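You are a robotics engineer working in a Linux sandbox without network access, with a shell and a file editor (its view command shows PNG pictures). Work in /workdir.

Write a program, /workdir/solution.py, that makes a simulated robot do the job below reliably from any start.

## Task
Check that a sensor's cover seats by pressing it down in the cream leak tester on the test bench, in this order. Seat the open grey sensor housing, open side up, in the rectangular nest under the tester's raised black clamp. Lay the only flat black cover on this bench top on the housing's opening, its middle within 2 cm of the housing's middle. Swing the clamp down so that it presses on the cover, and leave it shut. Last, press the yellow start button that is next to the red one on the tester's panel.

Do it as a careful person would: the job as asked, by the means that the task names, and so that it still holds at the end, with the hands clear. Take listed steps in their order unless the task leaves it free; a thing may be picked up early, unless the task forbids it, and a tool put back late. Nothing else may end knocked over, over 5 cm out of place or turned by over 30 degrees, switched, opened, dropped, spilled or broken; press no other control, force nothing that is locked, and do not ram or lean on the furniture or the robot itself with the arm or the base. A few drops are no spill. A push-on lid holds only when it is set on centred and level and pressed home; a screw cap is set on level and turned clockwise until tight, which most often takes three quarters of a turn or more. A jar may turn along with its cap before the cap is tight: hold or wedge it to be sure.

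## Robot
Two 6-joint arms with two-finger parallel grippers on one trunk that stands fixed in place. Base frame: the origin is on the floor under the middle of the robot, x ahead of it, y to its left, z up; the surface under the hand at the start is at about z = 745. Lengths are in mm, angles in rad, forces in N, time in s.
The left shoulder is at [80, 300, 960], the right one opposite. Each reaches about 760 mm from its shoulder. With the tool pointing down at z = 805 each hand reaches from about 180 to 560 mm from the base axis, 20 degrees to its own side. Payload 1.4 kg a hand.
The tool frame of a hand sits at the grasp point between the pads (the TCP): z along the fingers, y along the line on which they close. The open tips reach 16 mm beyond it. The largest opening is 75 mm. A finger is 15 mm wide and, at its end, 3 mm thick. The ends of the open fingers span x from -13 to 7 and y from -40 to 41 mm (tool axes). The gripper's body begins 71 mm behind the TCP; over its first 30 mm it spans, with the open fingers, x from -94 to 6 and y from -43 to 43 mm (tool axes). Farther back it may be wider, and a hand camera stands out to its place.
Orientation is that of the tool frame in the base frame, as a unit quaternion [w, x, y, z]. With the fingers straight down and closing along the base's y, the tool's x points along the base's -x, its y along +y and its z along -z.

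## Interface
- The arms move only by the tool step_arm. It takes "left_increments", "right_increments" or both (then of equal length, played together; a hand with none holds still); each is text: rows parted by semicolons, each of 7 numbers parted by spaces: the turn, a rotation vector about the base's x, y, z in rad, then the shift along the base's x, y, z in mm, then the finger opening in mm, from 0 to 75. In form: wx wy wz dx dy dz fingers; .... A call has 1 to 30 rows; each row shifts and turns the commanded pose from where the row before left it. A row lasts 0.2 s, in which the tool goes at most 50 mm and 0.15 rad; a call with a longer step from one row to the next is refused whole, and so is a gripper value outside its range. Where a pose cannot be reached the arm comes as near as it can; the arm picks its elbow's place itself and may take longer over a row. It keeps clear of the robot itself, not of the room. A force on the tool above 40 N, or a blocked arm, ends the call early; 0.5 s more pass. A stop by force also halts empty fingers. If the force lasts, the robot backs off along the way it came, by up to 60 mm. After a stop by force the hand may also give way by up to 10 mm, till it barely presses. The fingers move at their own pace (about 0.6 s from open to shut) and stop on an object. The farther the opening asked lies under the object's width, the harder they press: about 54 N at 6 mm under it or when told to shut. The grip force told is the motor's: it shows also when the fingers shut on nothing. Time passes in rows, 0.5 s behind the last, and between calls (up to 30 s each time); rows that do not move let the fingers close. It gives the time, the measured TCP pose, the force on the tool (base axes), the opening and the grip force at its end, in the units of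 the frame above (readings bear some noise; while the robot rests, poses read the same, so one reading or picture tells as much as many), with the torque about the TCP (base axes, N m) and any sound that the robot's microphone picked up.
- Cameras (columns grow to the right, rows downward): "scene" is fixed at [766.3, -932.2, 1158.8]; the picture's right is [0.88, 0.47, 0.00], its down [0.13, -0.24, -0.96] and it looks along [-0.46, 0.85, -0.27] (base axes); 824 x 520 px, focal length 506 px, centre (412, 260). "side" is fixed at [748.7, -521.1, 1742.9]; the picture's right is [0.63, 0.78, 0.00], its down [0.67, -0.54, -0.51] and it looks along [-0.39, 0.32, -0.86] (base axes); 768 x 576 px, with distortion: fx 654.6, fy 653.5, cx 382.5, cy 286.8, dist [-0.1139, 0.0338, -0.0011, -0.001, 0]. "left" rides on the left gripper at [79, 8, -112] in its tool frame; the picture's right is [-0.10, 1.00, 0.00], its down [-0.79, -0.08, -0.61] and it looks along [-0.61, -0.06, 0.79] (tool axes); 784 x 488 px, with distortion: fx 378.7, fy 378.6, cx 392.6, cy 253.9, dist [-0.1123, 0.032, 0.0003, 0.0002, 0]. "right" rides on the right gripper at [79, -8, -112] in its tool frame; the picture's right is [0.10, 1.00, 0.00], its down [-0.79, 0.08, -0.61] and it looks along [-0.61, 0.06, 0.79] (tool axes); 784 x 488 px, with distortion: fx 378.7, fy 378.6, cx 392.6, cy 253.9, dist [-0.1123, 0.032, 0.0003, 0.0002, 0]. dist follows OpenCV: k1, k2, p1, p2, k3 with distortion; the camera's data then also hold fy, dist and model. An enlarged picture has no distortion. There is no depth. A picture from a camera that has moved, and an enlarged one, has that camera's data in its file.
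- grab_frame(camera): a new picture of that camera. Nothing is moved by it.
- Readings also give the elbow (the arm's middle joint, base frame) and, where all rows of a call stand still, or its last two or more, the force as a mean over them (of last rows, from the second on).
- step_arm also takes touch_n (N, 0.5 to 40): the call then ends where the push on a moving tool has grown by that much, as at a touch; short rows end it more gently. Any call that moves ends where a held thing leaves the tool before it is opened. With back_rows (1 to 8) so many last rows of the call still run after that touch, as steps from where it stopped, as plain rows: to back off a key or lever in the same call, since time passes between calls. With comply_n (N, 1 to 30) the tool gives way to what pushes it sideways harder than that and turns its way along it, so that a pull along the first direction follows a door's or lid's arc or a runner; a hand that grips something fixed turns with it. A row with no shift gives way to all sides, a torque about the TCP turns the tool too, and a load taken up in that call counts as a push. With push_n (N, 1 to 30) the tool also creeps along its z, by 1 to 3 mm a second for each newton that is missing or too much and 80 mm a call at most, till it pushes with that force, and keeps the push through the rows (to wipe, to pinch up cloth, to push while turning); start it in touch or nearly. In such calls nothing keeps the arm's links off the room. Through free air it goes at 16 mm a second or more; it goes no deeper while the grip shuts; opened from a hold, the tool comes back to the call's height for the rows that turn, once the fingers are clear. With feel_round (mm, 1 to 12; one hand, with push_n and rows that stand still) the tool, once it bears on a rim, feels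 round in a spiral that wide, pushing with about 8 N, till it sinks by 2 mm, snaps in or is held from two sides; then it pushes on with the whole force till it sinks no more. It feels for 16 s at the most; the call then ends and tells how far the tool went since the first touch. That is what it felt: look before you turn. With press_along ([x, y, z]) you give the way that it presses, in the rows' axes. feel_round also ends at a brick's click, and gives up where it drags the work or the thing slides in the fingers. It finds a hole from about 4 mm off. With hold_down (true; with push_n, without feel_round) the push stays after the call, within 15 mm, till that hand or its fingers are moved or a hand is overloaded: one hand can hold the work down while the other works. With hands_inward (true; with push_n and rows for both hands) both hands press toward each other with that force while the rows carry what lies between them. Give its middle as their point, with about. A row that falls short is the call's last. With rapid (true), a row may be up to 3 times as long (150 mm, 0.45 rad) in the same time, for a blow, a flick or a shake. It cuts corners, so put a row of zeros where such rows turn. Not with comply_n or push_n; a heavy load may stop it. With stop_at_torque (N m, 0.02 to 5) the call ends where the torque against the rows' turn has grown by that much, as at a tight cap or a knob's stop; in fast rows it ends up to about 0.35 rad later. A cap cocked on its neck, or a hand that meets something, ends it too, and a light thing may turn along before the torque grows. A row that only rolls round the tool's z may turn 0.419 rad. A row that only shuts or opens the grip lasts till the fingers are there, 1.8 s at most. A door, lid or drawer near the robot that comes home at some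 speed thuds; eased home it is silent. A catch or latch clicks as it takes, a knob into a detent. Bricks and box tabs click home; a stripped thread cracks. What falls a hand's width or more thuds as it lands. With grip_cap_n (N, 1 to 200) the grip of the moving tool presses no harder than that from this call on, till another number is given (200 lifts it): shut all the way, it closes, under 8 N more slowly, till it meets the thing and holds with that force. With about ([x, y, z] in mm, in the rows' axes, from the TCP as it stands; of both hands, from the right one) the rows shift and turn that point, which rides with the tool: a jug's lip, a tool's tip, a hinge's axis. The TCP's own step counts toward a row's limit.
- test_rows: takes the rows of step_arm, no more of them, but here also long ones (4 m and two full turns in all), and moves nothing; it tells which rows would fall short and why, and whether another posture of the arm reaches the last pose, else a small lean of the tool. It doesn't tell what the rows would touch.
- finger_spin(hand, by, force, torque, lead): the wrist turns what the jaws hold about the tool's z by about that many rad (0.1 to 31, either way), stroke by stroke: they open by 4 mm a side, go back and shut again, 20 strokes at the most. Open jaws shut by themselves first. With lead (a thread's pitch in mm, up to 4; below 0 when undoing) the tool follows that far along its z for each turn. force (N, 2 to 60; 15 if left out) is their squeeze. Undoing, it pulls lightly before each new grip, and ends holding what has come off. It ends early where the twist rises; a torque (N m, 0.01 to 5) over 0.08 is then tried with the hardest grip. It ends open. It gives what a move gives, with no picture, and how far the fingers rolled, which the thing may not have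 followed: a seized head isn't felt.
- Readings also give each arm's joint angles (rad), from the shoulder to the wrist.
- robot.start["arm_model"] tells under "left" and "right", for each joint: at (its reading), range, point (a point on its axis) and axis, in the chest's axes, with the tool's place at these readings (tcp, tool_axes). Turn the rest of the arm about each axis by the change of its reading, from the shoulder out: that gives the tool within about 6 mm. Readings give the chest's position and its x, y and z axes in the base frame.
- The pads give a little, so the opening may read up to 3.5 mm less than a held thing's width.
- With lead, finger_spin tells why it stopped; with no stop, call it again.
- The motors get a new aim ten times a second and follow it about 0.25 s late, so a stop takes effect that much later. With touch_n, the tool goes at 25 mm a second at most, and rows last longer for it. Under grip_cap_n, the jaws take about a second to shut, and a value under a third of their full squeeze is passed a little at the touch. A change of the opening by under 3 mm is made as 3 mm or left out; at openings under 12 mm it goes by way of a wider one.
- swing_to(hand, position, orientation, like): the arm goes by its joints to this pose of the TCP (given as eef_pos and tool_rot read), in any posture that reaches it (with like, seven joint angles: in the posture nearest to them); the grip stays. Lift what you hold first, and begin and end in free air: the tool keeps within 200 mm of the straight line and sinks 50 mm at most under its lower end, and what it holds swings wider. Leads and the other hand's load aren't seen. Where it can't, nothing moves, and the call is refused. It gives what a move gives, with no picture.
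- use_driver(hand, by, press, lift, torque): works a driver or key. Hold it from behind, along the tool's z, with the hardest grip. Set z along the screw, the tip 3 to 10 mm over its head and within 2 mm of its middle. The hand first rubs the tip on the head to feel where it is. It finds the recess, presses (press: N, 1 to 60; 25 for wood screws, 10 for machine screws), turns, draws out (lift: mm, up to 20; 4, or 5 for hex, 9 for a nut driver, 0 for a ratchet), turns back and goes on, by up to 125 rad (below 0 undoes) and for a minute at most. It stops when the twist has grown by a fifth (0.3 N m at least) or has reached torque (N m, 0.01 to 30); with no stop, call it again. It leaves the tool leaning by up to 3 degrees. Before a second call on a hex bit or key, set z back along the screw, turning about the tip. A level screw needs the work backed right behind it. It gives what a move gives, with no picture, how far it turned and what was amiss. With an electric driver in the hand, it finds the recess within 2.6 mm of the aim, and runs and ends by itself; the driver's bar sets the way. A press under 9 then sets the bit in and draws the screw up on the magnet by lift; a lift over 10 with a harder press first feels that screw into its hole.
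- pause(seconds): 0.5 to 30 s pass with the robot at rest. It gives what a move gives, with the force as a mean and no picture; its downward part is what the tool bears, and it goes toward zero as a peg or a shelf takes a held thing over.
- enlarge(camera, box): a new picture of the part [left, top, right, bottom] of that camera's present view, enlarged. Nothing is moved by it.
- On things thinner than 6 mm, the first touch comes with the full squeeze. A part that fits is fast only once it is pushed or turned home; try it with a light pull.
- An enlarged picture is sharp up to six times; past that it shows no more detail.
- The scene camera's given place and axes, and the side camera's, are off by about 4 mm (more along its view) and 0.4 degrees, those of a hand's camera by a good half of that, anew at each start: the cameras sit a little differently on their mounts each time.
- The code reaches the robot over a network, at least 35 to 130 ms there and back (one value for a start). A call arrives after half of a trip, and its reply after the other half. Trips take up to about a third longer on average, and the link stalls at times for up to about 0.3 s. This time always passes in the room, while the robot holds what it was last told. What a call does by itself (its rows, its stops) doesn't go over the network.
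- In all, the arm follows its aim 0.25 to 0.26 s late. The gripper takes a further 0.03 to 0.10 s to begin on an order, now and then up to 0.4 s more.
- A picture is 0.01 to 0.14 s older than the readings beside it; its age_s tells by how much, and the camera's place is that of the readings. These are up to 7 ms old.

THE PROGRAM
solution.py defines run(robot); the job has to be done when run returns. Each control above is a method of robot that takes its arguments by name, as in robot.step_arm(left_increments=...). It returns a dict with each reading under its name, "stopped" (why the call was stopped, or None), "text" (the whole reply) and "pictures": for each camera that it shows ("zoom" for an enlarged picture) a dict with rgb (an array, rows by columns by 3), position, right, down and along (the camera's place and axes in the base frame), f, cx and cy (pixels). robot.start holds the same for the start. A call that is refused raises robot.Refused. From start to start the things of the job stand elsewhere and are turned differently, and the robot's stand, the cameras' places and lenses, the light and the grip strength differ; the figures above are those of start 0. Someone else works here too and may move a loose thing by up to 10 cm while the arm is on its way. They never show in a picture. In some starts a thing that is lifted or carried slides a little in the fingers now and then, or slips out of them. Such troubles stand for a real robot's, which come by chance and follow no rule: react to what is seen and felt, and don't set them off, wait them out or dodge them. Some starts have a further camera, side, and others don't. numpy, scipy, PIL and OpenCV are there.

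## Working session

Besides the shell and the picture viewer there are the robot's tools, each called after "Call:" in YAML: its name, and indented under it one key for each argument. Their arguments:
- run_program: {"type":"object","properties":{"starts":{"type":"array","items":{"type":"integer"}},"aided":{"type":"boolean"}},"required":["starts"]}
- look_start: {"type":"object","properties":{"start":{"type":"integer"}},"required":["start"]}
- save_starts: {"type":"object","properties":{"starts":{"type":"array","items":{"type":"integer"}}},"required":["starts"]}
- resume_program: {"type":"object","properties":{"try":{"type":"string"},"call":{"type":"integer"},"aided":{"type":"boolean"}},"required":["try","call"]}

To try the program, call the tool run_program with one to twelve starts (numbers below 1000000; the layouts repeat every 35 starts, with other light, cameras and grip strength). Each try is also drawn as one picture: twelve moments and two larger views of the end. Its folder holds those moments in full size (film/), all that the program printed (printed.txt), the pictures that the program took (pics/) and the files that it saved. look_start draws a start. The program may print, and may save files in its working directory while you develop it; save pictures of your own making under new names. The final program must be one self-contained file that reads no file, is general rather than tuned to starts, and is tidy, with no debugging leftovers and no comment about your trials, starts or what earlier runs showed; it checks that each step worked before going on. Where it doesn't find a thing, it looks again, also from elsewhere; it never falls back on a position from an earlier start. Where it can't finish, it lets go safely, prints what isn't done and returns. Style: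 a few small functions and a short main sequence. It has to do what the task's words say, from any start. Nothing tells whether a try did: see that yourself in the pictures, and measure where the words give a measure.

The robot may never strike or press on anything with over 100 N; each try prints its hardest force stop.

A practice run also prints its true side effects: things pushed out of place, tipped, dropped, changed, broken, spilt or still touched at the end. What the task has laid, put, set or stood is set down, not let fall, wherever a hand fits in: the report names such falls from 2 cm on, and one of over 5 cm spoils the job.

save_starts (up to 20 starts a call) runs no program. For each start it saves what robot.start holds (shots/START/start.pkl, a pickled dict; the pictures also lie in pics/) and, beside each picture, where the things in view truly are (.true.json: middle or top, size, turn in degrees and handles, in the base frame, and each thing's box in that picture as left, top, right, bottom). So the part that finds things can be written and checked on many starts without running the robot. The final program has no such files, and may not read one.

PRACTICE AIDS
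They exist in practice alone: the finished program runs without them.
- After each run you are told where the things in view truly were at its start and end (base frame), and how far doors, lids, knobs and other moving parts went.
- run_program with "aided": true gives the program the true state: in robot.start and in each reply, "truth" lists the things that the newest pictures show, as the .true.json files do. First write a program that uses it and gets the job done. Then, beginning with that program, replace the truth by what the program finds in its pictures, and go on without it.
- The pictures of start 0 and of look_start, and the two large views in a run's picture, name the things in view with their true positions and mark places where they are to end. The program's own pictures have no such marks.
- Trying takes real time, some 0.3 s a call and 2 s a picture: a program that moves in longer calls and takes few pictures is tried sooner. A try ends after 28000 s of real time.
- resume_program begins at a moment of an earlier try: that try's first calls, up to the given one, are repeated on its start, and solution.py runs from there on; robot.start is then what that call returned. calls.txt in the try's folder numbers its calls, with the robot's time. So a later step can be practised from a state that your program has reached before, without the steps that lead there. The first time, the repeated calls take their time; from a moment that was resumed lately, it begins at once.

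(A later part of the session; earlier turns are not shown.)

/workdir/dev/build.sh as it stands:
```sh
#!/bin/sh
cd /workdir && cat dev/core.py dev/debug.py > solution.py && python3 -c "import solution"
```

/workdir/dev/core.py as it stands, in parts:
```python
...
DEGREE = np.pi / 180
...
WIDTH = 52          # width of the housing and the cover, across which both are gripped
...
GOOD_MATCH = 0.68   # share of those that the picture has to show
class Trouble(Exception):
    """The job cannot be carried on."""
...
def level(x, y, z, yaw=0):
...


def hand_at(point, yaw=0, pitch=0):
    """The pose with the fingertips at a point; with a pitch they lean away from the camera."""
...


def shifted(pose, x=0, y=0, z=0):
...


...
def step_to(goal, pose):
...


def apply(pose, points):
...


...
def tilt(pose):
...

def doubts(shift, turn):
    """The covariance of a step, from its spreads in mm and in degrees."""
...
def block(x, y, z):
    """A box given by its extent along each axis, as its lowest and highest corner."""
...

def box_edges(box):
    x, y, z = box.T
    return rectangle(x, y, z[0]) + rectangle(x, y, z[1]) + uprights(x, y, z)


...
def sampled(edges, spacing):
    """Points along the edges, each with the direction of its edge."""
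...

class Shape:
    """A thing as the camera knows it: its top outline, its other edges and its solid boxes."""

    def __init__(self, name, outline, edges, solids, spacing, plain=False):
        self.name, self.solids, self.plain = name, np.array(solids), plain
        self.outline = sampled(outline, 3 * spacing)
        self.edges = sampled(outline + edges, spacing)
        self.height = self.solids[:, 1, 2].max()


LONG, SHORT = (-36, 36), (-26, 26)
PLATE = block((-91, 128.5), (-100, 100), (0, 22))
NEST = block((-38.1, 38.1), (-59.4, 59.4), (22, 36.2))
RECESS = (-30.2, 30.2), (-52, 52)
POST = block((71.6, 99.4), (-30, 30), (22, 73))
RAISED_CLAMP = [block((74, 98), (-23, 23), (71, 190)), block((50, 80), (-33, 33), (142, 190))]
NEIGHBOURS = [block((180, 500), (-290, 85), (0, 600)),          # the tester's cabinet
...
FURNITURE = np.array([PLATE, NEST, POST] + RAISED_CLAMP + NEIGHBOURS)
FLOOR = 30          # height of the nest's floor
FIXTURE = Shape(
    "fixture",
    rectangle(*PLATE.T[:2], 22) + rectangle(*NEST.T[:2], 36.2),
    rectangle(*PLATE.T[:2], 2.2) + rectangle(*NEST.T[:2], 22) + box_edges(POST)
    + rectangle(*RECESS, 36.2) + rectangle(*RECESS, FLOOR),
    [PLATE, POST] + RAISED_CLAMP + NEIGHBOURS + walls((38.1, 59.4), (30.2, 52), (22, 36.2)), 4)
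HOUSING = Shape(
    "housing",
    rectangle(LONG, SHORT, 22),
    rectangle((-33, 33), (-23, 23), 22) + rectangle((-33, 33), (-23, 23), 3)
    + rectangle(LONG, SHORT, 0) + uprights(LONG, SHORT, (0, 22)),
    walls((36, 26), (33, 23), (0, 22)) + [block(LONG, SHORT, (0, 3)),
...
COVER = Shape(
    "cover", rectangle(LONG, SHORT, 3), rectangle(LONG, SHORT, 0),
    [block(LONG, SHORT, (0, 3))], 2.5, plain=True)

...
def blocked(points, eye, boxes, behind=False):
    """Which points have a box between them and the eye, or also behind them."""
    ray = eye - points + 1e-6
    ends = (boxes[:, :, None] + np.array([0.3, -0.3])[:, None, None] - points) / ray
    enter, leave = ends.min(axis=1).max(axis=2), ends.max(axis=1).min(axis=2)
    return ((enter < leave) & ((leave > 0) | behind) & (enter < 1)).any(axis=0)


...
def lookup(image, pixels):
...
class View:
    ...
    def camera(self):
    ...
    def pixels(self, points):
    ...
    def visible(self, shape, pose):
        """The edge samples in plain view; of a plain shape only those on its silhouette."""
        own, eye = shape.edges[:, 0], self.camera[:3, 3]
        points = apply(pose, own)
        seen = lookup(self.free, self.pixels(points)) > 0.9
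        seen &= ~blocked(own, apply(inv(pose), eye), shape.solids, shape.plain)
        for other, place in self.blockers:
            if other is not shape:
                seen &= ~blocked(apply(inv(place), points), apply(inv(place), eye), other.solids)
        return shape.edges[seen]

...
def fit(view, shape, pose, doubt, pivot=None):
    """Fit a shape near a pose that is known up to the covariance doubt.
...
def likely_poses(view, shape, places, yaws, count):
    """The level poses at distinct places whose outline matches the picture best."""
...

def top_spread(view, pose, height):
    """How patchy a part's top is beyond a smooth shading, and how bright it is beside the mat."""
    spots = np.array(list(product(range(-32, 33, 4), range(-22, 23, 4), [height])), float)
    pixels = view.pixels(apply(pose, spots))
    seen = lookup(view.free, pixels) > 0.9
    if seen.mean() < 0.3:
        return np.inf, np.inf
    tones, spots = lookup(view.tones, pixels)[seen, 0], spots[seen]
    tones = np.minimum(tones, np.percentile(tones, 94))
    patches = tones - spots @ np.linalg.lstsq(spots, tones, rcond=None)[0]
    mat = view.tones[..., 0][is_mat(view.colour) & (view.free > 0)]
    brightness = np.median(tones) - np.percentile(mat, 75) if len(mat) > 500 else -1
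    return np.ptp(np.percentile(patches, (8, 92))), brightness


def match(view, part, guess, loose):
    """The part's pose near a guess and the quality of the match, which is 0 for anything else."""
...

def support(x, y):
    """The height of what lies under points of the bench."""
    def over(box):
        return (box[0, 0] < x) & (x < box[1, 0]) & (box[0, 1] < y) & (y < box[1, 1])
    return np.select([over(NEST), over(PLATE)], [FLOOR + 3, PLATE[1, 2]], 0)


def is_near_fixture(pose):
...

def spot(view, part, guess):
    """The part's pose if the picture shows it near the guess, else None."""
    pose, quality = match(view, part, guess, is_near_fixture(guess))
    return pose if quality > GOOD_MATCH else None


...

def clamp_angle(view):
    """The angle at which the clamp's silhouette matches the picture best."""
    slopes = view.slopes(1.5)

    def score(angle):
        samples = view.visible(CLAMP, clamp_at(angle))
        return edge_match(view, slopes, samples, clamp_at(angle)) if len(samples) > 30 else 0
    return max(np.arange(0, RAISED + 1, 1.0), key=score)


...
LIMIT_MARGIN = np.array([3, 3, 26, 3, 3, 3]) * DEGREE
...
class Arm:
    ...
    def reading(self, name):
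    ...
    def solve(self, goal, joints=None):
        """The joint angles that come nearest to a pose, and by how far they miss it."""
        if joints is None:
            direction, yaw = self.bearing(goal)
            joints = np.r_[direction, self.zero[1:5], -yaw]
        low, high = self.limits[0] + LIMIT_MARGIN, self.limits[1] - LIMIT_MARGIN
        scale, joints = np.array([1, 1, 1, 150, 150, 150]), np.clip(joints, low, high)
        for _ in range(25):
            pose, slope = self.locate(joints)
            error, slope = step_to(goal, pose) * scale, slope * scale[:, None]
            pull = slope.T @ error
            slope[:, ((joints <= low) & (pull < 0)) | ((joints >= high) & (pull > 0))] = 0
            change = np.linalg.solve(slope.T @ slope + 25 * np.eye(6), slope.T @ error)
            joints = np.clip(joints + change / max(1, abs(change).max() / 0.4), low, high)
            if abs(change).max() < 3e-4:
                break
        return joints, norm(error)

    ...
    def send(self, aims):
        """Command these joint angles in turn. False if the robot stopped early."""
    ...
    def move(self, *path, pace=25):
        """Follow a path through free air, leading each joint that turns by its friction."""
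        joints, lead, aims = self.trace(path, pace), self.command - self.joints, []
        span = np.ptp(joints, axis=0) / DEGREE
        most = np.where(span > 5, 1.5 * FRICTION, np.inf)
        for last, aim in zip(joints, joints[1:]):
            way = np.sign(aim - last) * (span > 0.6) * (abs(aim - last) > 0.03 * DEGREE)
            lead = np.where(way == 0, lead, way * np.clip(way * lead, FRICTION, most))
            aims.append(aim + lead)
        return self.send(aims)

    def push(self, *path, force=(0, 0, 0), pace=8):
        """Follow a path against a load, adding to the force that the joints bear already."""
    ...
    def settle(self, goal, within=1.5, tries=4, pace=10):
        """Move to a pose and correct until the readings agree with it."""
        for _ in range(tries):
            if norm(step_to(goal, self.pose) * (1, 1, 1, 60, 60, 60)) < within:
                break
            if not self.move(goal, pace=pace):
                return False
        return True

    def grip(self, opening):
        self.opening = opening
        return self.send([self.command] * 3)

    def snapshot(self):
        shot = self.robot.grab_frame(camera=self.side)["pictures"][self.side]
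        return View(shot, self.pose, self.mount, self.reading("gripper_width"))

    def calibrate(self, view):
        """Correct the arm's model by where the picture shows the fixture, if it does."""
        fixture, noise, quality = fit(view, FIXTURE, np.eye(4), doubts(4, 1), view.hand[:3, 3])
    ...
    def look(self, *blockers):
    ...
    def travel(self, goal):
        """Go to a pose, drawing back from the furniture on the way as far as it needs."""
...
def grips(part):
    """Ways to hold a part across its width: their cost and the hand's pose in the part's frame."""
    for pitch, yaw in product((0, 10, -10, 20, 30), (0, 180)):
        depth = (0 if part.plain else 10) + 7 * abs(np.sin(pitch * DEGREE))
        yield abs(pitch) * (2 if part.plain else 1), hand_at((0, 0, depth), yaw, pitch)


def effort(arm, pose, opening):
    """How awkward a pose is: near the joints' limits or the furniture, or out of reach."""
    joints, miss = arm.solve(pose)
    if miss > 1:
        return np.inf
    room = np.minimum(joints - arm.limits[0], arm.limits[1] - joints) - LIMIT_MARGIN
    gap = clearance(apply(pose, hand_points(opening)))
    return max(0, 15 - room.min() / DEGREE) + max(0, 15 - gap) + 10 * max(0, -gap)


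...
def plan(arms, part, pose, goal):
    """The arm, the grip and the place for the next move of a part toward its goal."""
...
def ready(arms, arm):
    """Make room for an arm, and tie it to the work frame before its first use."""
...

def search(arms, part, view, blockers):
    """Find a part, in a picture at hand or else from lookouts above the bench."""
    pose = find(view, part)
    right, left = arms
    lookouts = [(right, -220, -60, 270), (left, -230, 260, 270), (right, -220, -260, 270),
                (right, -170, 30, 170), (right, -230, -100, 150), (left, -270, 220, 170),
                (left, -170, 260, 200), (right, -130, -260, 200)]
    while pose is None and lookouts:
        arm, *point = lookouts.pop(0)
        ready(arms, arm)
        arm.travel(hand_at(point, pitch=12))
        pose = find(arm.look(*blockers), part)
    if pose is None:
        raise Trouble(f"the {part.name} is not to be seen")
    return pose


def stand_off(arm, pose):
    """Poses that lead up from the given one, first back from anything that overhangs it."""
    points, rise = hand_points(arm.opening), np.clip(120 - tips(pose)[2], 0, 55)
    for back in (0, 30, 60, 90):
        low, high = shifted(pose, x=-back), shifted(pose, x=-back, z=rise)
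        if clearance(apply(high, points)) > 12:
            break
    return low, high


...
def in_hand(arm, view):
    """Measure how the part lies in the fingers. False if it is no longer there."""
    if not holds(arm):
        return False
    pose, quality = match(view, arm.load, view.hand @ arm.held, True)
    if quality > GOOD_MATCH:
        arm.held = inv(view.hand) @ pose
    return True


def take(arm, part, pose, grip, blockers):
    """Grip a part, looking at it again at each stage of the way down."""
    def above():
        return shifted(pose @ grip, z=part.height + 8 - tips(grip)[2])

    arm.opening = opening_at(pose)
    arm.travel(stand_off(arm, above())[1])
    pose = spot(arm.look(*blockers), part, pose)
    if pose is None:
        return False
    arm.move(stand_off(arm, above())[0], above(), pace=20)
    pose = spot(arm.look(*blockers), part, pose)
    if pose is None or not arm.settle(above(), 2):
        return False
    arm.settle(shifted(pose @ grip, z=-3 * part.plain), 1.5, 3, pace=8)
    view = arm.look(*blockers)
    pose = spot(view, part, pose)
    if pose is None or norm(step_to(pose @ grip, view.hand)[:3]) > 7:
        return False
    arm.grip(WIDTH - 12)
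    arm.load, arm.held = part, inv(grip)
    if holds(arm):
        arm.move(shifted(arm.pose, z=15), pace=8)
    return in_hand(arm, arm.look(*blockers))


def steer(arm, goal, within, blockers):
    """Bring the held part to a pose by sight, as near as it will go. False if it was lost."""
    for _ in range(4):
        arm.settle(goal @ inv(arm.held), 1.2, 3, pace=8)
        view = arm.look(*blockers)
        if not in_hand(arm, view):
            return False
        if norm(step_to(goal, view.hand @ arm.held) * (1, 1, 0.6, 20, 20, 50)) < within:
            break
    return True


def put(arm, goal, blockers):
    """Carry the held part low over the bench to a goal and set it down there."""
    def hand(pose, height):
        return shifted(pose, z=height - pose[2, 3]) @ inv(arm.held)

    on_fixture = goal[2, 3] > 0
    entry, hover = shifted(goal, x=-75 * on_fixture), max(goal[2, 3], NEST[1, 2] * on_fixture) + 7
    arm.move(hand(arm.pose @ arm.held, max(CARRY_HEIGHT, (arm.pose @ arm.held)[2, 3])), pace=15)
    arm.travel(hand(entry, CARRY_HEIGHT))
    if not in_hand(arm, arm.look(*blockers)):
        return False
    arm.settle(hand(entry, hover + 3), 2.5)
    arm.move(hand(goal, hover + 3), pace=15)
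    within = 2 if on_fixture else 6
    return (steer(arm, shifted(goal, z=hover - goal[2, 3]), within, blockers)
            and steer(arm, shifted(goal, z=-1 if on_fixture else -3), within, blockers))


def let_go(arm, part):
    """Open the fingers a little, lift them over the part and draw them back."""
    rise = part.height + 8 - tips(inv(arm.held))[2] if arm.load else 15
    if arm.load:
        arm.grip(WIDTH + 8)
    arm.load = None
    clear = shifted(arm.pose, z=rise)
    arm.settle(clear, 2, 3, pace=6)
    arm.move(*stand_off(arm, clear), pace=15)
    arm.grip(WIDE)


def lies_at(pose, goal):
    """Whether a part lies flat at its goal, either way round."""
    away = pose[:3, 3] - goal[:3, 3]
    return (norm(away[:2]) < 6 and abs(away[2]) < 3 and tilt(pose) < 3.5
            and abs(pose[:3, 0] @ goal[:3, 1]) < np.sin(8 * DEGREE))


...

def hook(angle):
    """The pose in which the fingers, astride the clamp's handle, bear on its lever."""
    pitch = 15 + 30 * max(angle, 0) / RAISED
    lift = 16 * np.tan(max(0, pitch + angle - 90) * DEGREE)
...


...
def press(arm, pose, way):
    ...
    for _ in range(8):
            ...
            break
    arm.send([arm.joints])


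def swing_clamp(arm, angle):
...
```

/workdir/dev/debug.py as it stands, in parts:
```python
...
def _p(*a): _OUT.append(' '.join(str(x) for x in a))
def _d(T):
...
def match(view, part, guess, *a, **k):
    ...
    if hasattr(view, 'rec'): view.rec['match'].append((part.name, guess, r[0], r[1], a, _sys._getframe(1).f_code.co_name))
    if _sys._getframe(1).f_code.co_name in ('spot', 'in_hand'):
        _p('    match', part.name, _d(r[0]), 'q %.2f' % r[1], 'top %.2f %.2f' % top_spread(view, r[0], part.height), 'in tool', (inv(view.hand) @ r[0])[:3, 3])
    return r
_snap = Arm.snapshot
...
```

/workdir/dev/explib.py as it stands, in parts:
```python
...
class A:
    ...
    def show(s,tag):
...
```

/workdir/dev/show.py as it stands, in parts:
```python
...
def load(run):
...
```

```bash
cd /workdir && python3 - <<'EOF'
s=open('dev/core.py').read()
def rep(a,b):
    global s
    assert s.count(a)==1,(s.count(a),a)
    s=s.replace(a,b)
def between(a,b,new):
    global s
    i=s.index(a); j=s.index(b,i); s=s[:i]+new+s[j:]

rep('''def box_edges(box):''','''def circle(x, y, z, radius):
    turns = np.linspace(0, 2 * np.pi, 21)
    points = np.c_[x + radius * np.cos(turns), y + radius * np.sin(turns), np.full(21, z)]
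    return list(zip(points, points[1:]))


def box_edges(box):''')
between('class Shape:','LONG, SHORT =','''class Shape:
    """A thing as the camera knows it: its top outline, its other edges and its solid boxes.

    A plain thing is so dark that of its edges only the silhouette and the marks show.
    """

    def __init__(self, name, outline, edges, solids, spacing, plain=False, marks=()):
        self.name, self.solids, self.plain = name, np.array(solids), plain
        self.outline = sampled(outline, 3 * spacing)
        self.edges = sampled(outline + edges + list(marks), spacing)
        self.faint = plain & (np.arange(len(self.edges)) < len(sampled(outline + edges, spacing)))
        self.ways = [level(0, 0, 0, yaw) for yaw in ((0, 180) if marks else (0,))]
        self.height = self.solids[:, 1, 2].max()


''')
rep('''    [block(LONG, SHORT, (0, 3))], 2.5, plain=True)''','''    [block(LONG, SHORT, (0, 3))], 2.5, plain=True, marks=circle(24, -16, 3, 4))''')
rep('''        """The edge samples in plain view; of a plain shape only those on its silhouette."""''','''        """The edge samples of a shape that the picture should show."""''')
rep('shape.solids, shape.plain)','shape.solids, shape.faint)')
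rep('''    """Which points have a box between them and the eye, or also behind them."""''','''    """Which points have a box between them and the eye or, where asked for, behind them."""''')
between('def top_spread(','def support(','''def match(view, part, guess, *covariances):
    """The part's pose near a guess, and the quality of the match.

    Each further covariance allows a less likely pose, which has to match clearly better.
    """
    best = guess, 0
    for rank, doubt in enumerate(covariances):
        for way in part.ways:
            if best[1] < 0.9 - 0.1 * rank:
                pose, _, quality = fit(view, part, guess @ way, doubt)
                best = max(best, (pose @ way, quality - 0.1 * rank), key=lambda result: result[1])
    return best


''')
between('def spot(view','def clamp_angle','''def spot(view, part, *guesses):
    """The part's pose if the picture shows it lying near one of the guesses, else None."""
    flat, leaning = doubts((8, 8, 2.5), np.array([1, 1, 6])), doubts(7, 7)
    found = [match(view, part, guess, flat, *[leaning] * int(is_near_fixture(guess)))
             for guess in guesses]
    pose, quality = max(found, key=lambda result: result[1], default=(None, 0))
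    return pose if quality > GOOD_MATCH else None


def find(view, part):
    """The part's pose wherever on the bench the picture shows it, else None."""
    x, y = np.array(list(product(range(-215, 160, 4), range(-480, 440, 4))), float).T
    places = np.c_[x, y, support(x, y)]
    places = places[~blocked(places + (0, 0, part.height), view.camera[:3, 3], FURNITURE[2:])]
    return spot(view, part, *likely_poses(view, part, places, range(0, 180, 6), 8))


''')
between('''            pull = slope.T @ error''','''            joints = np.clip(joints + change''','''            for _ in range(2):
                change = np.linalg.solve(slope.T @ slope + 25 * np.eye(6), slope.T @ error)
                slope[:, np.where(change < 0, joints <= low, joints >= high)] = 0
''')
rep('''            if norm(step_to(goal, self.pose) * (1, 1, 1, 60, 60, 60)) < within:
                break
            if not self.move(goal, pace=pace):
                return False
        return True
''','''            if norm(step_to(goal, self.pose) * (1, 1, 1, 60, 60, 60)) < within:
                break
            if not self.move(goal, pace=pace):
                return False
            if self.bears():
                break
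        return True

    def bears(self):
        """Whether the hand, or what it holds, presses on something below."""
        return self.reading("ft_force")[2] > 7

    def relax(self):
        """Stop pressing: the soft joints would jump if what they press on gave way."""
        self.send([self.joints])
''')
rep('''        return self.send(aims)

    def push''','''        return self.send(aims + aims[-1:] * (2 if span.max() > 5 else 0))

    def push''')
rep('''    room = np.minimum(joints - arm.limits[0], arm.limits[1] - joints) - LIMIT_MARGIN
''','''    joints = np.array([joints, arm.solve(shifted(pose, z=45), joints)[0]])
    room = np.minimum(joints - arm.limits[0], arm.limits[1] - joints) - LIMIT_MARGIN
''')
rep('(0 if part.plain else 10)','(0 if part.plain else 11)')
between('def search(arms','def stand_off','''def search(arms, part, view, blockers, likely=None):
    """Find a part, in a picture at hand or else from lookouts above the bench."""
    right, left = arms
    lookouts = [(right, -220, -60, 270), (left, -230, 260, 270), (right, -220, -260, 270),
                (right, -170, 30, 170), (right, -230, -100, 150), (left, -270, 220, 170),
                (left, -170, 260, 200), (right, -130, -260, 200)]
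    while True:
        pose = None if likely is None else spot(view, part, likely)
        pose = find(view, part) if pose is None else pose
        if pose is not None:
            return pose
        if not lookouts:
            raise Trouble(f"the {part.name} is not to be seen")
        arm, *point = lookouts.pop(0)
        ready(arms, arm)
        arm.travel(hand_at(point, pitch=12))
        view = arm.look(*blockers)


''')
rep('''    pose, quality = match(view, arm.load, view.hand @ arm.held, True)
''','''    axes = np.kron(np.eye(2), view.hand[:3, :3])
    sliding = axes @ doubts((7, 1.5, 5), np.array([1.5, 8, 1.5])) @ axes.T
    pose, quality = match(view, arm.load, view.hand @ arm.held, doubts(1.5, 1.5), sliding)
''')
between('''    arm.settle(shifted(pose @ grip, z=-3 * part.plain)''','''    arm.grip(WIDTH - 12)''','''    sink = 3 if part.plain and pose[2, 3] < FLOOR else 0     # a thin part is taken off its support
    for within in (3.5, 4.5, 7):
        arm.settle(shifted(pose @ grip, z=-sink), 2, 3, pace=8)
        view = arm.look(*blockers)
        pose = spot(view, part, pose)
        if pose is None:
            return False
        if norm(step_to(pose @ grip, view.hand)[:3] * (0.7, 0.7, 1 + sink / 6)) < within:
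            break
    else:
        return False
''')
between('def steer(','def put(','''def steer(arm, goal, within, blockers, sink=0):
    """Bring the held part to a pose by sight, or until it bears. False if it was lost."""
    for _ in range(4):
        arm.settle(shifted(goal, z=-sink) @ inv(arm.held), 1.5, 3, pace=8)
        view = arm.look(*blockers)
        if not in_hand(arm, view):
            return False
        miss = norm(step_to(goal, view.hand @ arm.held) * (1, 1, 0.7, 20, 20, 50))
        if miss < within or (sink and arm.bears()):
            break
    return True


''')
between('''    within = 2 if on_fixture else 6''','def let_go','''    within = 2 if on_fixture else 6
    for _ in range(3):
        if not (steer(arm, shifted(goal, z=hover - goal[2, 3]), within, blockers)
                and steer(arm, goal, 3.5, blockers, sink=2)):
            return False
        if not on_fixture or (arm.pose @ arm.held)[2, 3] < goal[2, 3] + 4:
            break
        arm.relax()
    return True


''')
rep('''    if arm.load:
        arm.grip(WIDTH + 8)
''','''    arm.relax()
    if arm.load:
        arm.grip(WIDTH + 8)
''')
between('def lies_at(','def hook(','''def lies_at(pose, goal, within):
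    """Whether a part lies flat at its goal, either way round."""
    away = pose[:3, 3] - goal[:3, 3]
    return (norm(away[:2]) < within and abs(away[2]) < 3.5 and tilt(pose) < 3.5
            and abs(pose[:3, 0] @ goal[:3, 1]) < np.sin(10 * DEGREE))


def bring(arms, part, goal, view, blockers):
    """Move a part to its goal, taking it up again as often as it needs. Returns where it lies."""
    pose = search(arms, part, view, blockers)
    for _ in range(8):
        arm, grip, place = plan(arms, part, pose, goal)
        ready(arms, arm)
        placed = take(arm, part, pose, grip, blockers) and put(arm, place, blockers)
        let_go(arm, part)
        pose = search(arms, part, arm.look(*blockers), blockers, place if placed else None)
        if lies_at(pose, goal, 12 if part.plain else 6):
            return pose
    raise Trouble(f"the {part.name} would not stay in its place")


''')
rep('''            break
    arm.send([arm.joints])
''','''            break
    arm.relax()
''')
open('dev/core.py','w').write(s)
d=open('dev/debug.py').read()
d=d.replace("""    if _sys._getframe(1).f_code.co_name in ('spot', 'in_hand'):
        _p('    match', part.name, _d(r[0]), 'q %.2f' % r[1], 'top %.2f %.2f' % top_spread(view, r[0], part.height), 'in tool', (inv(view.hand) @ r[0])[:3, 3])
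""","""    if r[1] > 0.55 or 'find' not in [_sys._getframe(i).f_code.co_name for i in (2, 3)]:
        _p('    match', part.name, _d(r[0]), 'q %.2f' % r[1], 'in tool', (inv(view.hand) @ r[0])[:3, 3])
""")
open('dev/debug.py','w').write(d)
EOF
cat > dev/evm.py <<'EOF'
# evaluate spot at goal + find on recorded views
import sys; sys.path.insert(0,'dev')
from show import *
from multiprocessing import Pool
cv2.setNumThreads(1)
def d(T): return '(%6.1f %6.1f %5.1f|%6.1f %4.1f)' % (*T[:3, 3], np.degrees(np.arctan2(-T[0, 1], T[1, 1]))%180, tilt(T))
flat, leaning = doubts((8, 8, 2.5), np.array([1, 1, 6])), doubts(7, 7)
def job(a):
    run,r=a; v=view(r); v.blockers=[(FIXTURE,np.eye(4))]; out='%s v%-2d %-8s hand %s'%(run,r['n'],r['by'][:8],d(v.hand))
    for part,goal in ((HOUSING,level(0,0,30,90)),(COVER,level(0,0,52,90))):
        p,q=match(v,part,goal,flat,leaning); out+='  %s %s %.2f'%(part.name[0],d(p),q)
    return out
jobs=[(run,r) for run in sys.argv[1:] for r in load(run)['views'] if r.get('ok')]
with Pool() as P:
    for o in P.imap(job,jobs): print(o)
EOF
nproc; time python3 dev/evm.py 014_start0 014_start3
```

```text
2
014_start0 v1  g        hand (-197.0   42.2 290.8|   1.4 170.5)  h (  -1.0   16.0  30.1|  89.6 41.0) 0.46  c (   4.1   11.8  59.4|  95.1 46.9) 0.78
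014_start0 v10 put      hand ( -71.2    6.3  65.9|  90.1 179.7)  h ( -11.3   -5.5  37.9|  89.6  2.7) 0.39  c (  -7.4  -25.5  46.0|  90.3  1.2) 0.56
014_start0 v11 steer    hand (   3.9   -0.3  67.7|  90.2 179.3)  h (   2.8   -1.1  43.6|  90.2  0.9) 0.73  c (   0.8    5.4  56.5|  90.3  1.4) 0.56
014_start0 v12 steer    hand (   0.2   -1.2  65.7|  89.7 179.7)  h (  -0.5   -2.1  41.7|  89.8  0.3) 0.72  c (   6.0   24.6  66.7|  92.0 42.3) 0.59
014_start0 v13 steer    hand (   0.6    0.6  68.0|  89.7 179.2)  h (   0.0   -0.0  44.1|  89.8  0.5) 0.66  c (  -1.3    9.0  52.7|  89.5  3.0) 0.59
014_start0 v14 steer    hand (   2.7    2.2  55.3|  90.1 179.4)  h (   2.1    1.6  31.9|  90.2  0.6) 0.73  c (   1.6   -5.8  55.1|  90.0  0.9) 0.58
014_start0 v15 steer    hand (   2.2    2.1  55.3|  89.7 179.4)  h (   1.6    1.3  31.7|  89.9  0.3) 0.78  c (   2.8    1.3  53.9|  88.8  0.8) 0.56
014_start0 v16 steer    hand (   2.2    2.1  55.3|  90.0 179.4)  h (   1.6    1.3  31.8|  90.2  0.5) 0.78  c (  -3.8    3.5  53.7|  89.9  2.4) 0.63
014_start0 v17 steer    hand (   2.0    2.0  55.2|  90.0 179.6)  h (   1.4    1.1  31.6|  90.2  0.2) 0.76  c (  -4.0    3.4  53.7|  89.9  2.3) 0.67
014_start0 v18 bring    hand ( -28.7    1.0 126.4|  90.0 179.2)  h (   0.7    1.3  31.0|  90.1  0.5) 0.89  c (   0.7    1.9  49.2|  90.1  0.8) 0.83
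014_start0 v19 take     hand ( -51.8 -248.8  77.3| 169.2 179.7)  h (   0.0    0.0  30.0|  90.0  0.0) 0.00  c (   0.0    0.0  52.0|  90.0  0.0) 0.00
014_start0 v23 put      hand ( -79.9   -3.4  63.7|  89.9 178.5)  h (   1.2    1.4  29.7|  89.5  1.0) 0.88  c (   1.3   -1.9  49.6|  88.9  2.5) 0.76
014_start0 v24 steer    hand (  -0.1   -2.2  77.0|  91.1 179.5)  h (  -2.8    3.6  60.5|  87.9 13.6) 0.32  c (   0.0    1.8  61.0|  89.7  0.4) 0.83
014_start0 v25 steer    hand (  -0.0   -4.3  70.1|  90.6 179.4)  h (  -1.4    2.3  41.3|  90.6  2.7) 0.37  c (   0.2   -0.3  54.1|  89.3  0.8) 0.82
014_start0 v26 steer    hand (  -0.0   -4.0  70.3|  90.6 179.2)  h (  -1.4    2.6  41.6|  90.6  2.7) 0.39  c (   0.3   -0.0  54.2|  89.5  0.6) 0.85
014_start0 v27 steer    hand (   0.5   -0.7  70.3|  91.1 179.2)  h (  -2.6    9.6  50.1|  89.8  6.0) 0.34  c (   1.5    2.5  56.7|  91.5  7.0) 0.86
014_start0 v28 bring    hand ( -30.5   -3.2 132.5|  90.7 179.8)  h ( -12.2  -17.0  24.6|  90.1  1.2) 0.37  c (  -0.6    3.7  56.5|  91.1  1.9) 0.81
014_start0 v29 take     hand ( -31.8    3.1 132.0|  90.8 175.0)  h (   0.2    1.9  33.1|  90.7  2.5) 0.38  c (   0.1    1.9  54.5|  91.5  2.3) 0.88
014_start0 v30 bring    hand ( -30.4    4.4 147.2|  90.9 174.6)  h (   0.5    1.9  34.0|  90.8  3.1) 0.42  c (   0.5    3.4  50.1|  91.0  2.0) 0.95
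014_start0 v31 take     hand ( -30.6    4.9 130.5|  91.4 179.3)  h (  -0.4    1.4  32.5|  91.3  2.7) 0.39  c (   0.1    2.8  51.3|  91.0  1.2) 0.95
014_start0 v32 take     hand (  -4.2    3.1  90.7|  90.5 175.2)  h (  -9.3  -23.3  25.2|  89.8  2.2) 0.31  c (   0.7    1.9  53.8|  91.1  3.2) 0.88
014_start0 v33 take     hand (   0.1   -1.9  65.5|  91.0 176.4)  h (   3.6   -5.3  43.1|  91.0  5.3) 0.37  c (  -0.5    0.5  53.2|  91.2  1.1) 0.93
014_start0 v34 take     hand (  -0.1   -2.0  73.0|  91.2 176.2)  h (   4.6  -23.9  30.0|  89.9  5.5) 0.25  c (  -1.5    2.5  60.0|  91.5  1.1) 0.92
014_start0 v35 put      hand ( -81.2    5.8  61.4|  90.1 179.5)  h ( -16.8   29.5  36.1|  90.1  1.5) 0.37  c ( -19.3   20.5  54.3|  90.1  0.5) 0.83
014_start0 v36 steer    hand (   2.6    0.4  75.7|  89.9 178.8)  h (  -9.1   22.4  15.1|  89.4  9.1) 0.29  c (   3.0   -4.3  63.4|  90.4  1.8) 0.89
014_start0 v37 steer    hand (   0.7   -0.2  69.3|  89.8 179.4)  h (  -7.1   19.7  10.9|  89.7 13.1) 0.31  c (   1.2   -4.9  57.2|  90.4  1.7) 0.95
014_start0 v38 bring    hand ( -29.8   -1.5 133.4|  89.9 179.4)  h (   1.4    2.3  37.1|  89.0  4.8) 0.35  c (   2.1   -0.1  60.7|  90.2  2.1) 0.87
014_start0 v39 take     hand ( -32.0    4.0 135.7|  89.0 177.5)  h (   1.3    3.2  44.8|  90.3  2.5) 0.42  c (   2.1    0.5  61.5|  89.7  1.7) 0.92
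014_start0 v40 take     hand (  -7.6    4.7  93.6|  90.0 177.6)  h (  -0.8    8.9  54.7|  90.1  0.6) 0.37  c (   1.9   -2.5  54.6|  90.4  4.5) 0.84
014_start0 v41 bring    hand ( -39.1    4.7 132.9|  89.6 177.3)  h (   1.4    0.6  30.0|  89.4  3.3) 0.39  c (   2.1   -0.2  59.4|  89.8  0.5) 0.94
014_start0 v42 take     hand ( -33.2    3.8 132.9|  91.1 174.5)  h (   0.7    1.3  43.9|  89.1  1.2) 0.41  c (   2.4   -1.0  58.8|  89.8  0.9) 0.92
014_start0 v43 take     hand (  -9.5    4.9  98.1|  88.9 175.7)  h (  -0.8    9.3  55.7|  89.7  2.1) 0.39  c (   1.8   -2.9  53.8|  90.2  5.9) 0.84
014_start0 v44 bring    hand ( -39.0    1.7 132.5|  88.2 175.4)  h (   0.2    1.9  50.1|  89.3  4.4) 0.37  c (   2.0    0.3  61.0|  90.1  1.6) 0.91
014_start0 v45 take     hand ( -31.7    3.4 134.1|  91.1 175.3)  h (   0.1    4.3  48.7|  89.6  5.0) 0.44  c (   2.5   -1.1  58.3|  89.8  0.6) 0.96
014_start0 v46 take     hand (  -8.3    5.2  97.7|  89.0 176.2)  h (  -2.1    4.2  45.9|  88.4  5.5) 0.38  c (   2.1   -2.6  54.5|  90.2  4.7) 0.84
014_start0 v47 bring    hand ( -38.8    4.6 133.1|  88.9 176.1)  h (   0.3    3.8  50.3|  89.2  6.1) 0.45  c (   2.1    0.2  60.3|  90.0  1.1) 0.92
014_start0 v48 take     hand ( -28.6    7.0 137.3|  89.7 179.1)  h (  -0.5    6.2  54.1|  91.3  3.3) 0.41  c (   2.2    0.6  61.6|  89.7  1.9) 0.87
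014_start0 v49 take     hand (  -7.4    3.4  96.2|  89.9 178.0)  h (  -1.6    9.8  55.0|  89.6  3.2) 0.35  c (   2.0   -2.5  53.9|  89.5  4.2) 0.89
014_start0 v50 bring    hand ( -39.0    3.1 131.6|  89.5 177.8)  h (   1.6   -0.4  28.9|  89.4  3.6) 0.39  c (   2.1   -0.3  59.3|  90.1  0.7) 0.92
014_start0 v51 take     hand ( -31.7    1.2 131.3|  90.8 175.6)  h (   4.6   -1.5  56.0|  90.2 27.0) 0.41  c (   1.9   -3.5  64.7|  89.7  4.6) 0.82
014_start0 v52 take     hand (  -6.2    1.2 103.7|  90.5 168.6)  h (  -3.9   -1.0  42.6|  89.5 12.2) 0.47  c (   1.5   -0.6  54.5|  90.0  3.8) 0.87
014_start0 v53 take     hand ( -10.3   -4.6 101.2|  89.7 166.7)  h (  -1.7   -2.2  56.1|  88.0  7.1) 0.41  c (   1.5   -0.6  54.5|  90.5  4.3) 0.88
014_start0 v54 bring    hand ( -40.8   -6.8 135.1|  89.4 166.1)  h (   0.7    0.3  31.3|  88.8  1.0) 0.40  c (   2.4   -0.3  54.3|  89.5  2.8) 0.89
014_start3 v1  g        hand (-248.4    0.7 289.0|   1.9 165.2)  h (   3.9  -14.3  41.8| 103.9 23.5) 0.37  c (  53.0    6.8  59.1|  88.2  1.3) 0.55
014_start3 v2  take     hand ( -56.1  161.7 106.1|  28.3 160.3)  h (   8.1    1.7  40.1|  88.8 35.7) 0.60  c ( -22.7   26.1  49.6|  90.0  0.7) 0.91
014_start3 v3  take     hand ( -58.0  166.8  43.6|  29.5 159.2)  h (   0.0    0.0  30.0|  90.0  0.0) 0.00  c (   0.0    0.0  52.0|  90.0  0.0) 0.00
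014_start3 v4  bring    hand ( -58.6  166.1 108.3|  29.6 161.1)  h (   8.0   -0.2  40.9|  90.4 36.4) 0.56  c ( -22.8   26.3  50.2|  90.1  0.9) 0.86
014_start3 v5  g        hand (-220.5  267.1 285.1| 150.3 164.4)  h (  19.7   10.2  30.5| 108.2 24.4) 0.43  c (  -4.8   14.1  37.7|  84.7  6.6) 0.65
014_start3 v20 take     hand (-107.0  172.8 103.3| 120.7 178.5)  h (   3.9   -5.7  24.6|  89.9  0.9) 0.40  c ( -23.0   40.8  52.9|  90.8  1.2) 0.89
014_start3 v24 put      hand ( -78.4    5.3  68.6|  89.9 179.2)  h ( -11.4   28.5  32.1|  90.1  1.0) 0.36  c ( -25.2   22.9  64.2|  89.8  0.3) 0.82
014_start3 v25 steer    hand (   0.3    0.4  67.6|  90.4 179.7)  h (   0.9   -1.1  42.0|  90.3  0.2) 0.79  c (  -0.1   -4.5  54.9|  90.1  1.0) 0.77
014_start3 v26 steer    hand (  -0.8   -0.2  56.2|  90.0 179.6)  h (  -0.1   -1.6  30.9|  89.8  0.2) 0.86  c (  -2.0   -0.4  55.5|  89.4  1.2) 0.73
014_start3 v27 bring    hand ( -29.5   -0.5 128.4|  89.7 179.6)  h (   0.2   -1.7  30.9|  89.4  0.6) 0.93  c (   0.4   -2.3  48.8|  89.3  0.4) 0.87
014_start3 v28 take     hand ( -38.6 -280.5  78.4| 179.2 179.9)  h (   0.0    0.0  30.0|  90.0  0.0) 0.00  c (   0.0    0.0  52.0|  90.0  0.0) 0.00
014_start3 v32 put      hand ( -76.9   -2.8  62.9|  89.4 179.3)  h (   0.4   -2.0  29.6|  89.0  1.0) 0.95  c (   3.6   -3.8  44.6|  90.1  1.3) 0.89
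014_start3 v33 steer    hand (   0.7   -2.2  72.3|  89.7 179.1)  h (  -9.1   23.2  12.1|  88.3 11.7) 0.40  c (   1.3   -1.1  55.9|  89.9  2.0) 0.91
014_start3 v34 steer    hand (  -0.9   -2.6  77.2|  89.3 179.5)  h ( -10.2   22.4  18.4|  89.5  9.1) 0.33  c (  -1.0    0.3  63.3|  89.8  1.7) 0.84
014_start3 v35 steer    hand (   5.3   -0.4  70.6|  89.1 179.1)  h (  -0.0   -1.6  31.1|  89.4  1.7) 0.41  c (   6.6    0.7  53.5|  89.8  0.4) 0.90
014_start3 v36 steer    hand (   1.9    0.6  70.3|  89.2 179.6)  h (  12.0   25.2  26.1|  90.4  3.7) 0.39  c (   3.4    1.2  53.2|  90.5  1.0) 0.80
014_start3 v37 steer    hand (  -0.7    0.5  69.9|  89.6 179.5)  h (  -0.7    0.3  33.3|  89.5  1.4) 0.40  c (   1.0    0.9  52.6|  92.0  0.4) 0.88
014_start3 v38 steer    hand (  -0.8    0.5  70.0|  90.0 179.6)  h (  -0.5    0.4  33.3|  90.1  1.1) 0.38  c (   0.8    1.1  52.9|  92.1  0.5) 0.83
014_start3 v39 bring    hand ( -30.6   -2.5 133.0|  89.6 179.1)  h ( -12.2    0.4  51.9|  90.0 15.7) 0.42  c (  -6.2    0.2  54.2|  90.2  1.3) 0.91
014_start3 v40 search   hand (-226.8  -60.6 289.2|   0.1 167.6)  h ( -10.2   -1.3  35.8|  91.4  1.5) 0.49  c (  -9.1   -1.1  55.0|  90.6  1.3) 0.96
014_start3 v41 take     hand ( -21.0   49.9 107.0|  12.4 150.3)  h ( -10.5   -0.9  37.7|  89.3  3.0) 0.51  c (  -6.6    0.4  53.0|  90.4  1.0) 0.98
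014_start3 v42 bring    hand ( -21.4   49.2 129.1|  12.6 150.9)  h (  -7.5   -0.0  33.8|  90.9  1.4) 0.52  c (  -6.5   -0.0  52.8|  90.5  1.1) 0.98
014_start3 v43 take     hand ( -35.4    4.2 132.6|  90.6 178.2)  h (  -4.2    3.8  40.8|  89.7  2.6) 0.39  c (  -6.2    0.3  54.3|  90.2  1.1) 0.87
014_start3 v44 bring    hand ( -34.1    3.5 149.0|  90.2 178.5)  h ( -12.4   -3.2  47.6|  90.0 12.5) 0.46  c (  -5.7    0.1  54.5|  91.4  0.9) 0.83
014_start3 v45 take     hand ( -14.6  -21.7 123.8| 179.7 151.5)  h ( -12.4   -3.6  40.2|  89.0  2.6) 0.54  c (  -7.3   -0.6  53.6|  90.6  1.5) 0.92
014_start3 v46 bring    hand ( -14.6  -22.1 140.4| 179.9 151.5)  h (  -3.1   -3.7  29.8|  89.7  3.4) 0.59  c (  -7.8   -0.3  54.4|  90.1  2.0) 0.93
014_start3 v47 take     hand ( -36.2    2.0 132.6|  90.4 177.6)  h ( -12.3  -20.6  23.0|  90.0  0.4) 0.39  c (  -5.7    0.2  55.6|  92.0  1.2) 0.81
014_start3 v48 take     hand (  -8.7   -1.0  80.3|  90.5 178.6)  h (  -9.1    7.0  48.9|  90.0  2.7) 0.43  c (  -6.0    0.1  53.7|  90.9  2.2) 0.89
014_start3 v49 bring    hand ( -37.4   -5.1 133.3|  90.4 179.0)  h (  -4.5    2.6  38.5|  89.5  3.5) 0.36  c (  -6.2    0.1  53.3|  90.4  0.4) 0.93
014_start3 v50 take     hand ( -36.8    1.9 135.7|  89.4 177.4)  h (  -4.3    3.9  41.5|  90.1  1.4) 0.40  c (  -6.3    0.3  54.3|  90.1  1.3) 0.93
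014_start3 v51 take     hand ( -10.3    3.8  86.7|  90.7 178.4)  h (  -5.5    1.4  37.9|  90.4  1.3) 0.44  c (  -5.9    0.2  53.0|  90.9  1.3) 0.94
014_start3 v52 bring    hand ( -38.5    0.7 131.8|  90.2 179.0)  h (  -4.5    3.2  38.7|  89.7  2.0) 0.37  c (  -6.5    0.4  57.2|  89.9  6.6) 0.81
014_start3 v53 take     hand ( -36.7    1.4 137.1|  90.3 179.4)  h (  -4.0    3.5  41.2|  89.9  1.3) 0.40  c (  -6.1    0.2  54.0|  89.8  1.8) 0.88
014_start3 v54 bring    hand ( -38.0    1.2 148.9|  90.3 178.8)  h (  -3.8    3.3  39.8|  89.7  3.2) 0.38  c (  -6.2    0.5  54.3|  90.0  0.8) 0.93
014_start3 v55 search   hand (-225.8  -60.5 286.2| 179.9 167.6)  h ( -12.4   -1.2  37.9|  90.4  1.6) 0.49  c (  -8.8   -1.0  54.7|  90.4  1.1) 0.95
014_start3 v56 search   hand (-232.8  261.8 284.5| 180.0 168.4)  h (  -8.7    2.4  34.6|  89.9  2.2) 0.62  c (  -5.0   -1.6  50.8|  91.6  1.2) 0.94
014_start3 v57 search   hand (-224.5 -261.9 280.4|   0.4 168.8)  h ( -14.4   -6.5  39.7|  90.6  1.0) 0.59  c (  -5.3    1.4  50.7|  90.5  0.6) 0.98
real	1m1.252s
user	1m27.883s
sys	0m6.322s
```

```bash
cd /workdir && cat > dev/t3.py <<'EOF'
import sys; sys.path.insert(0,'dev')
from show import *
L=load('014_start0'); r=L['views'][24]
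for w in (50.8,64,75):
    r['w']=w; v=view(r); v.blockers=[]
    for pitch in (0,10,-10,20,30):
      out=[]
      for up in (0,11,66):
        for yaw in (0,180):
            for dy in (-3,0,3):
                if w<55 and (dy or up): continue
                pose=v.hand@inv(hand_at((0,dy,up+7*abs(np.sin(pitch*DEGREE))),yaw,pitch))
                P=np.array([(24+3*np.cos(a),-16+3*np.sin(a),3) for a in np.arange(8)*np.pi/4])
                out.append((lookup(v.free,v.pixels(apply(pose,P)))>0.9).mean())
      print(w,pitch,out)
EOF
python3 dev/t3.py | sed 's/np.float64//g'; python3 dev/show.py 014_start0 33 35 36 37
```

```text
50.8 0 [(1.0), (1.0)]
50.8 10 [(1.0), (1.0)]
50.8 -10 [(1.0), (1.0)]
50.8 20 [(1.0), (1.0)]
50.8 30 [(1.0), (1.0)]
64 0 [(1.0), (1.0), (1.0), (1.0), (1.0), (1.0), (1.0), (1.0), (1.0), (1.0), (1.0), (1.0), (1.0), (1.0), (1.0), (1.0), (1.0), (1.0)]
64 10 [(1.0), (1.0), (1.0), (1.0), (1.0), (1.0), (1.0), (1.0), (1.0), (1.0), (1.0), (1.0), (1.0), (1.0), (1.0), (1.0), (1.0), (1.0)]
64 -10 [(1.0), (1.0), (1.0), (1.0), (1.0), (1.0), (1.0), (1.0), (1.0), (1.0), (1.0), (1.0), (1.0), (1.0), (1.0), (1.0), (1.0), (1.0)]
64 20 [(1.0), (1.0), (1.0), (1.0), (1.0), (1.0), (1.0), (1.0), (1.0), (1.0), (1.0), (1.0), (1.0), (1.0), (1.0), (1.0), (1.0), (1.0)]
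64 30 [(1.0), (1.0), (1.0), (1.0), (1.0), (1.0), (1.0), (1.0), (1.0), (1.0), (1.0), (1.0), (1.0), (1.0), (1.0), (1.0), (1.0), (1.0)]
75 0 [(1.0), (1.0), (1.0), (1.0), (1.0), (1.0), (1.0), (1.0), (1.0), (1.0), (1.0), (1.0), (1.0), (1.0), (1.0), (1.0), (1.0), (1.0)]
75 10 [(1.0), (1.0), (1.0), (1.0), (1.0), (1.0), (1.0), (1.0), (1.0), (1.0), (1.0), (1.0), (1.0), (1.0), (1.0), (1.0), (1.0), (1.0)]
75 -10 [(1.0), (1.0), (1.0), (1.0), (1.0), (1.0), (1.0), (1.0), (1.0), (1.0), (1.0), (1.0), (1.0), (1.0), (1.0), (1.0), (1.0), (1.0)]
75 20 [(1.0), (1.0), (1.0), (1.0), (1.0), (1.0), (1.0), (1.0), (1.0), (1.0), (1.0), (1.0), (1.0), (1.0), (1.0), (1.0), (1.0), (1.0)]
75 30 [(1.0), (1.0), (1.0), (1.0), (1.0), (1.0), (1.0), (1.0), (1.0), (1.0), (1.0), (1.0), (1.0), (1.0), (1.0), (1.0), (1.0), (1.0)]
```

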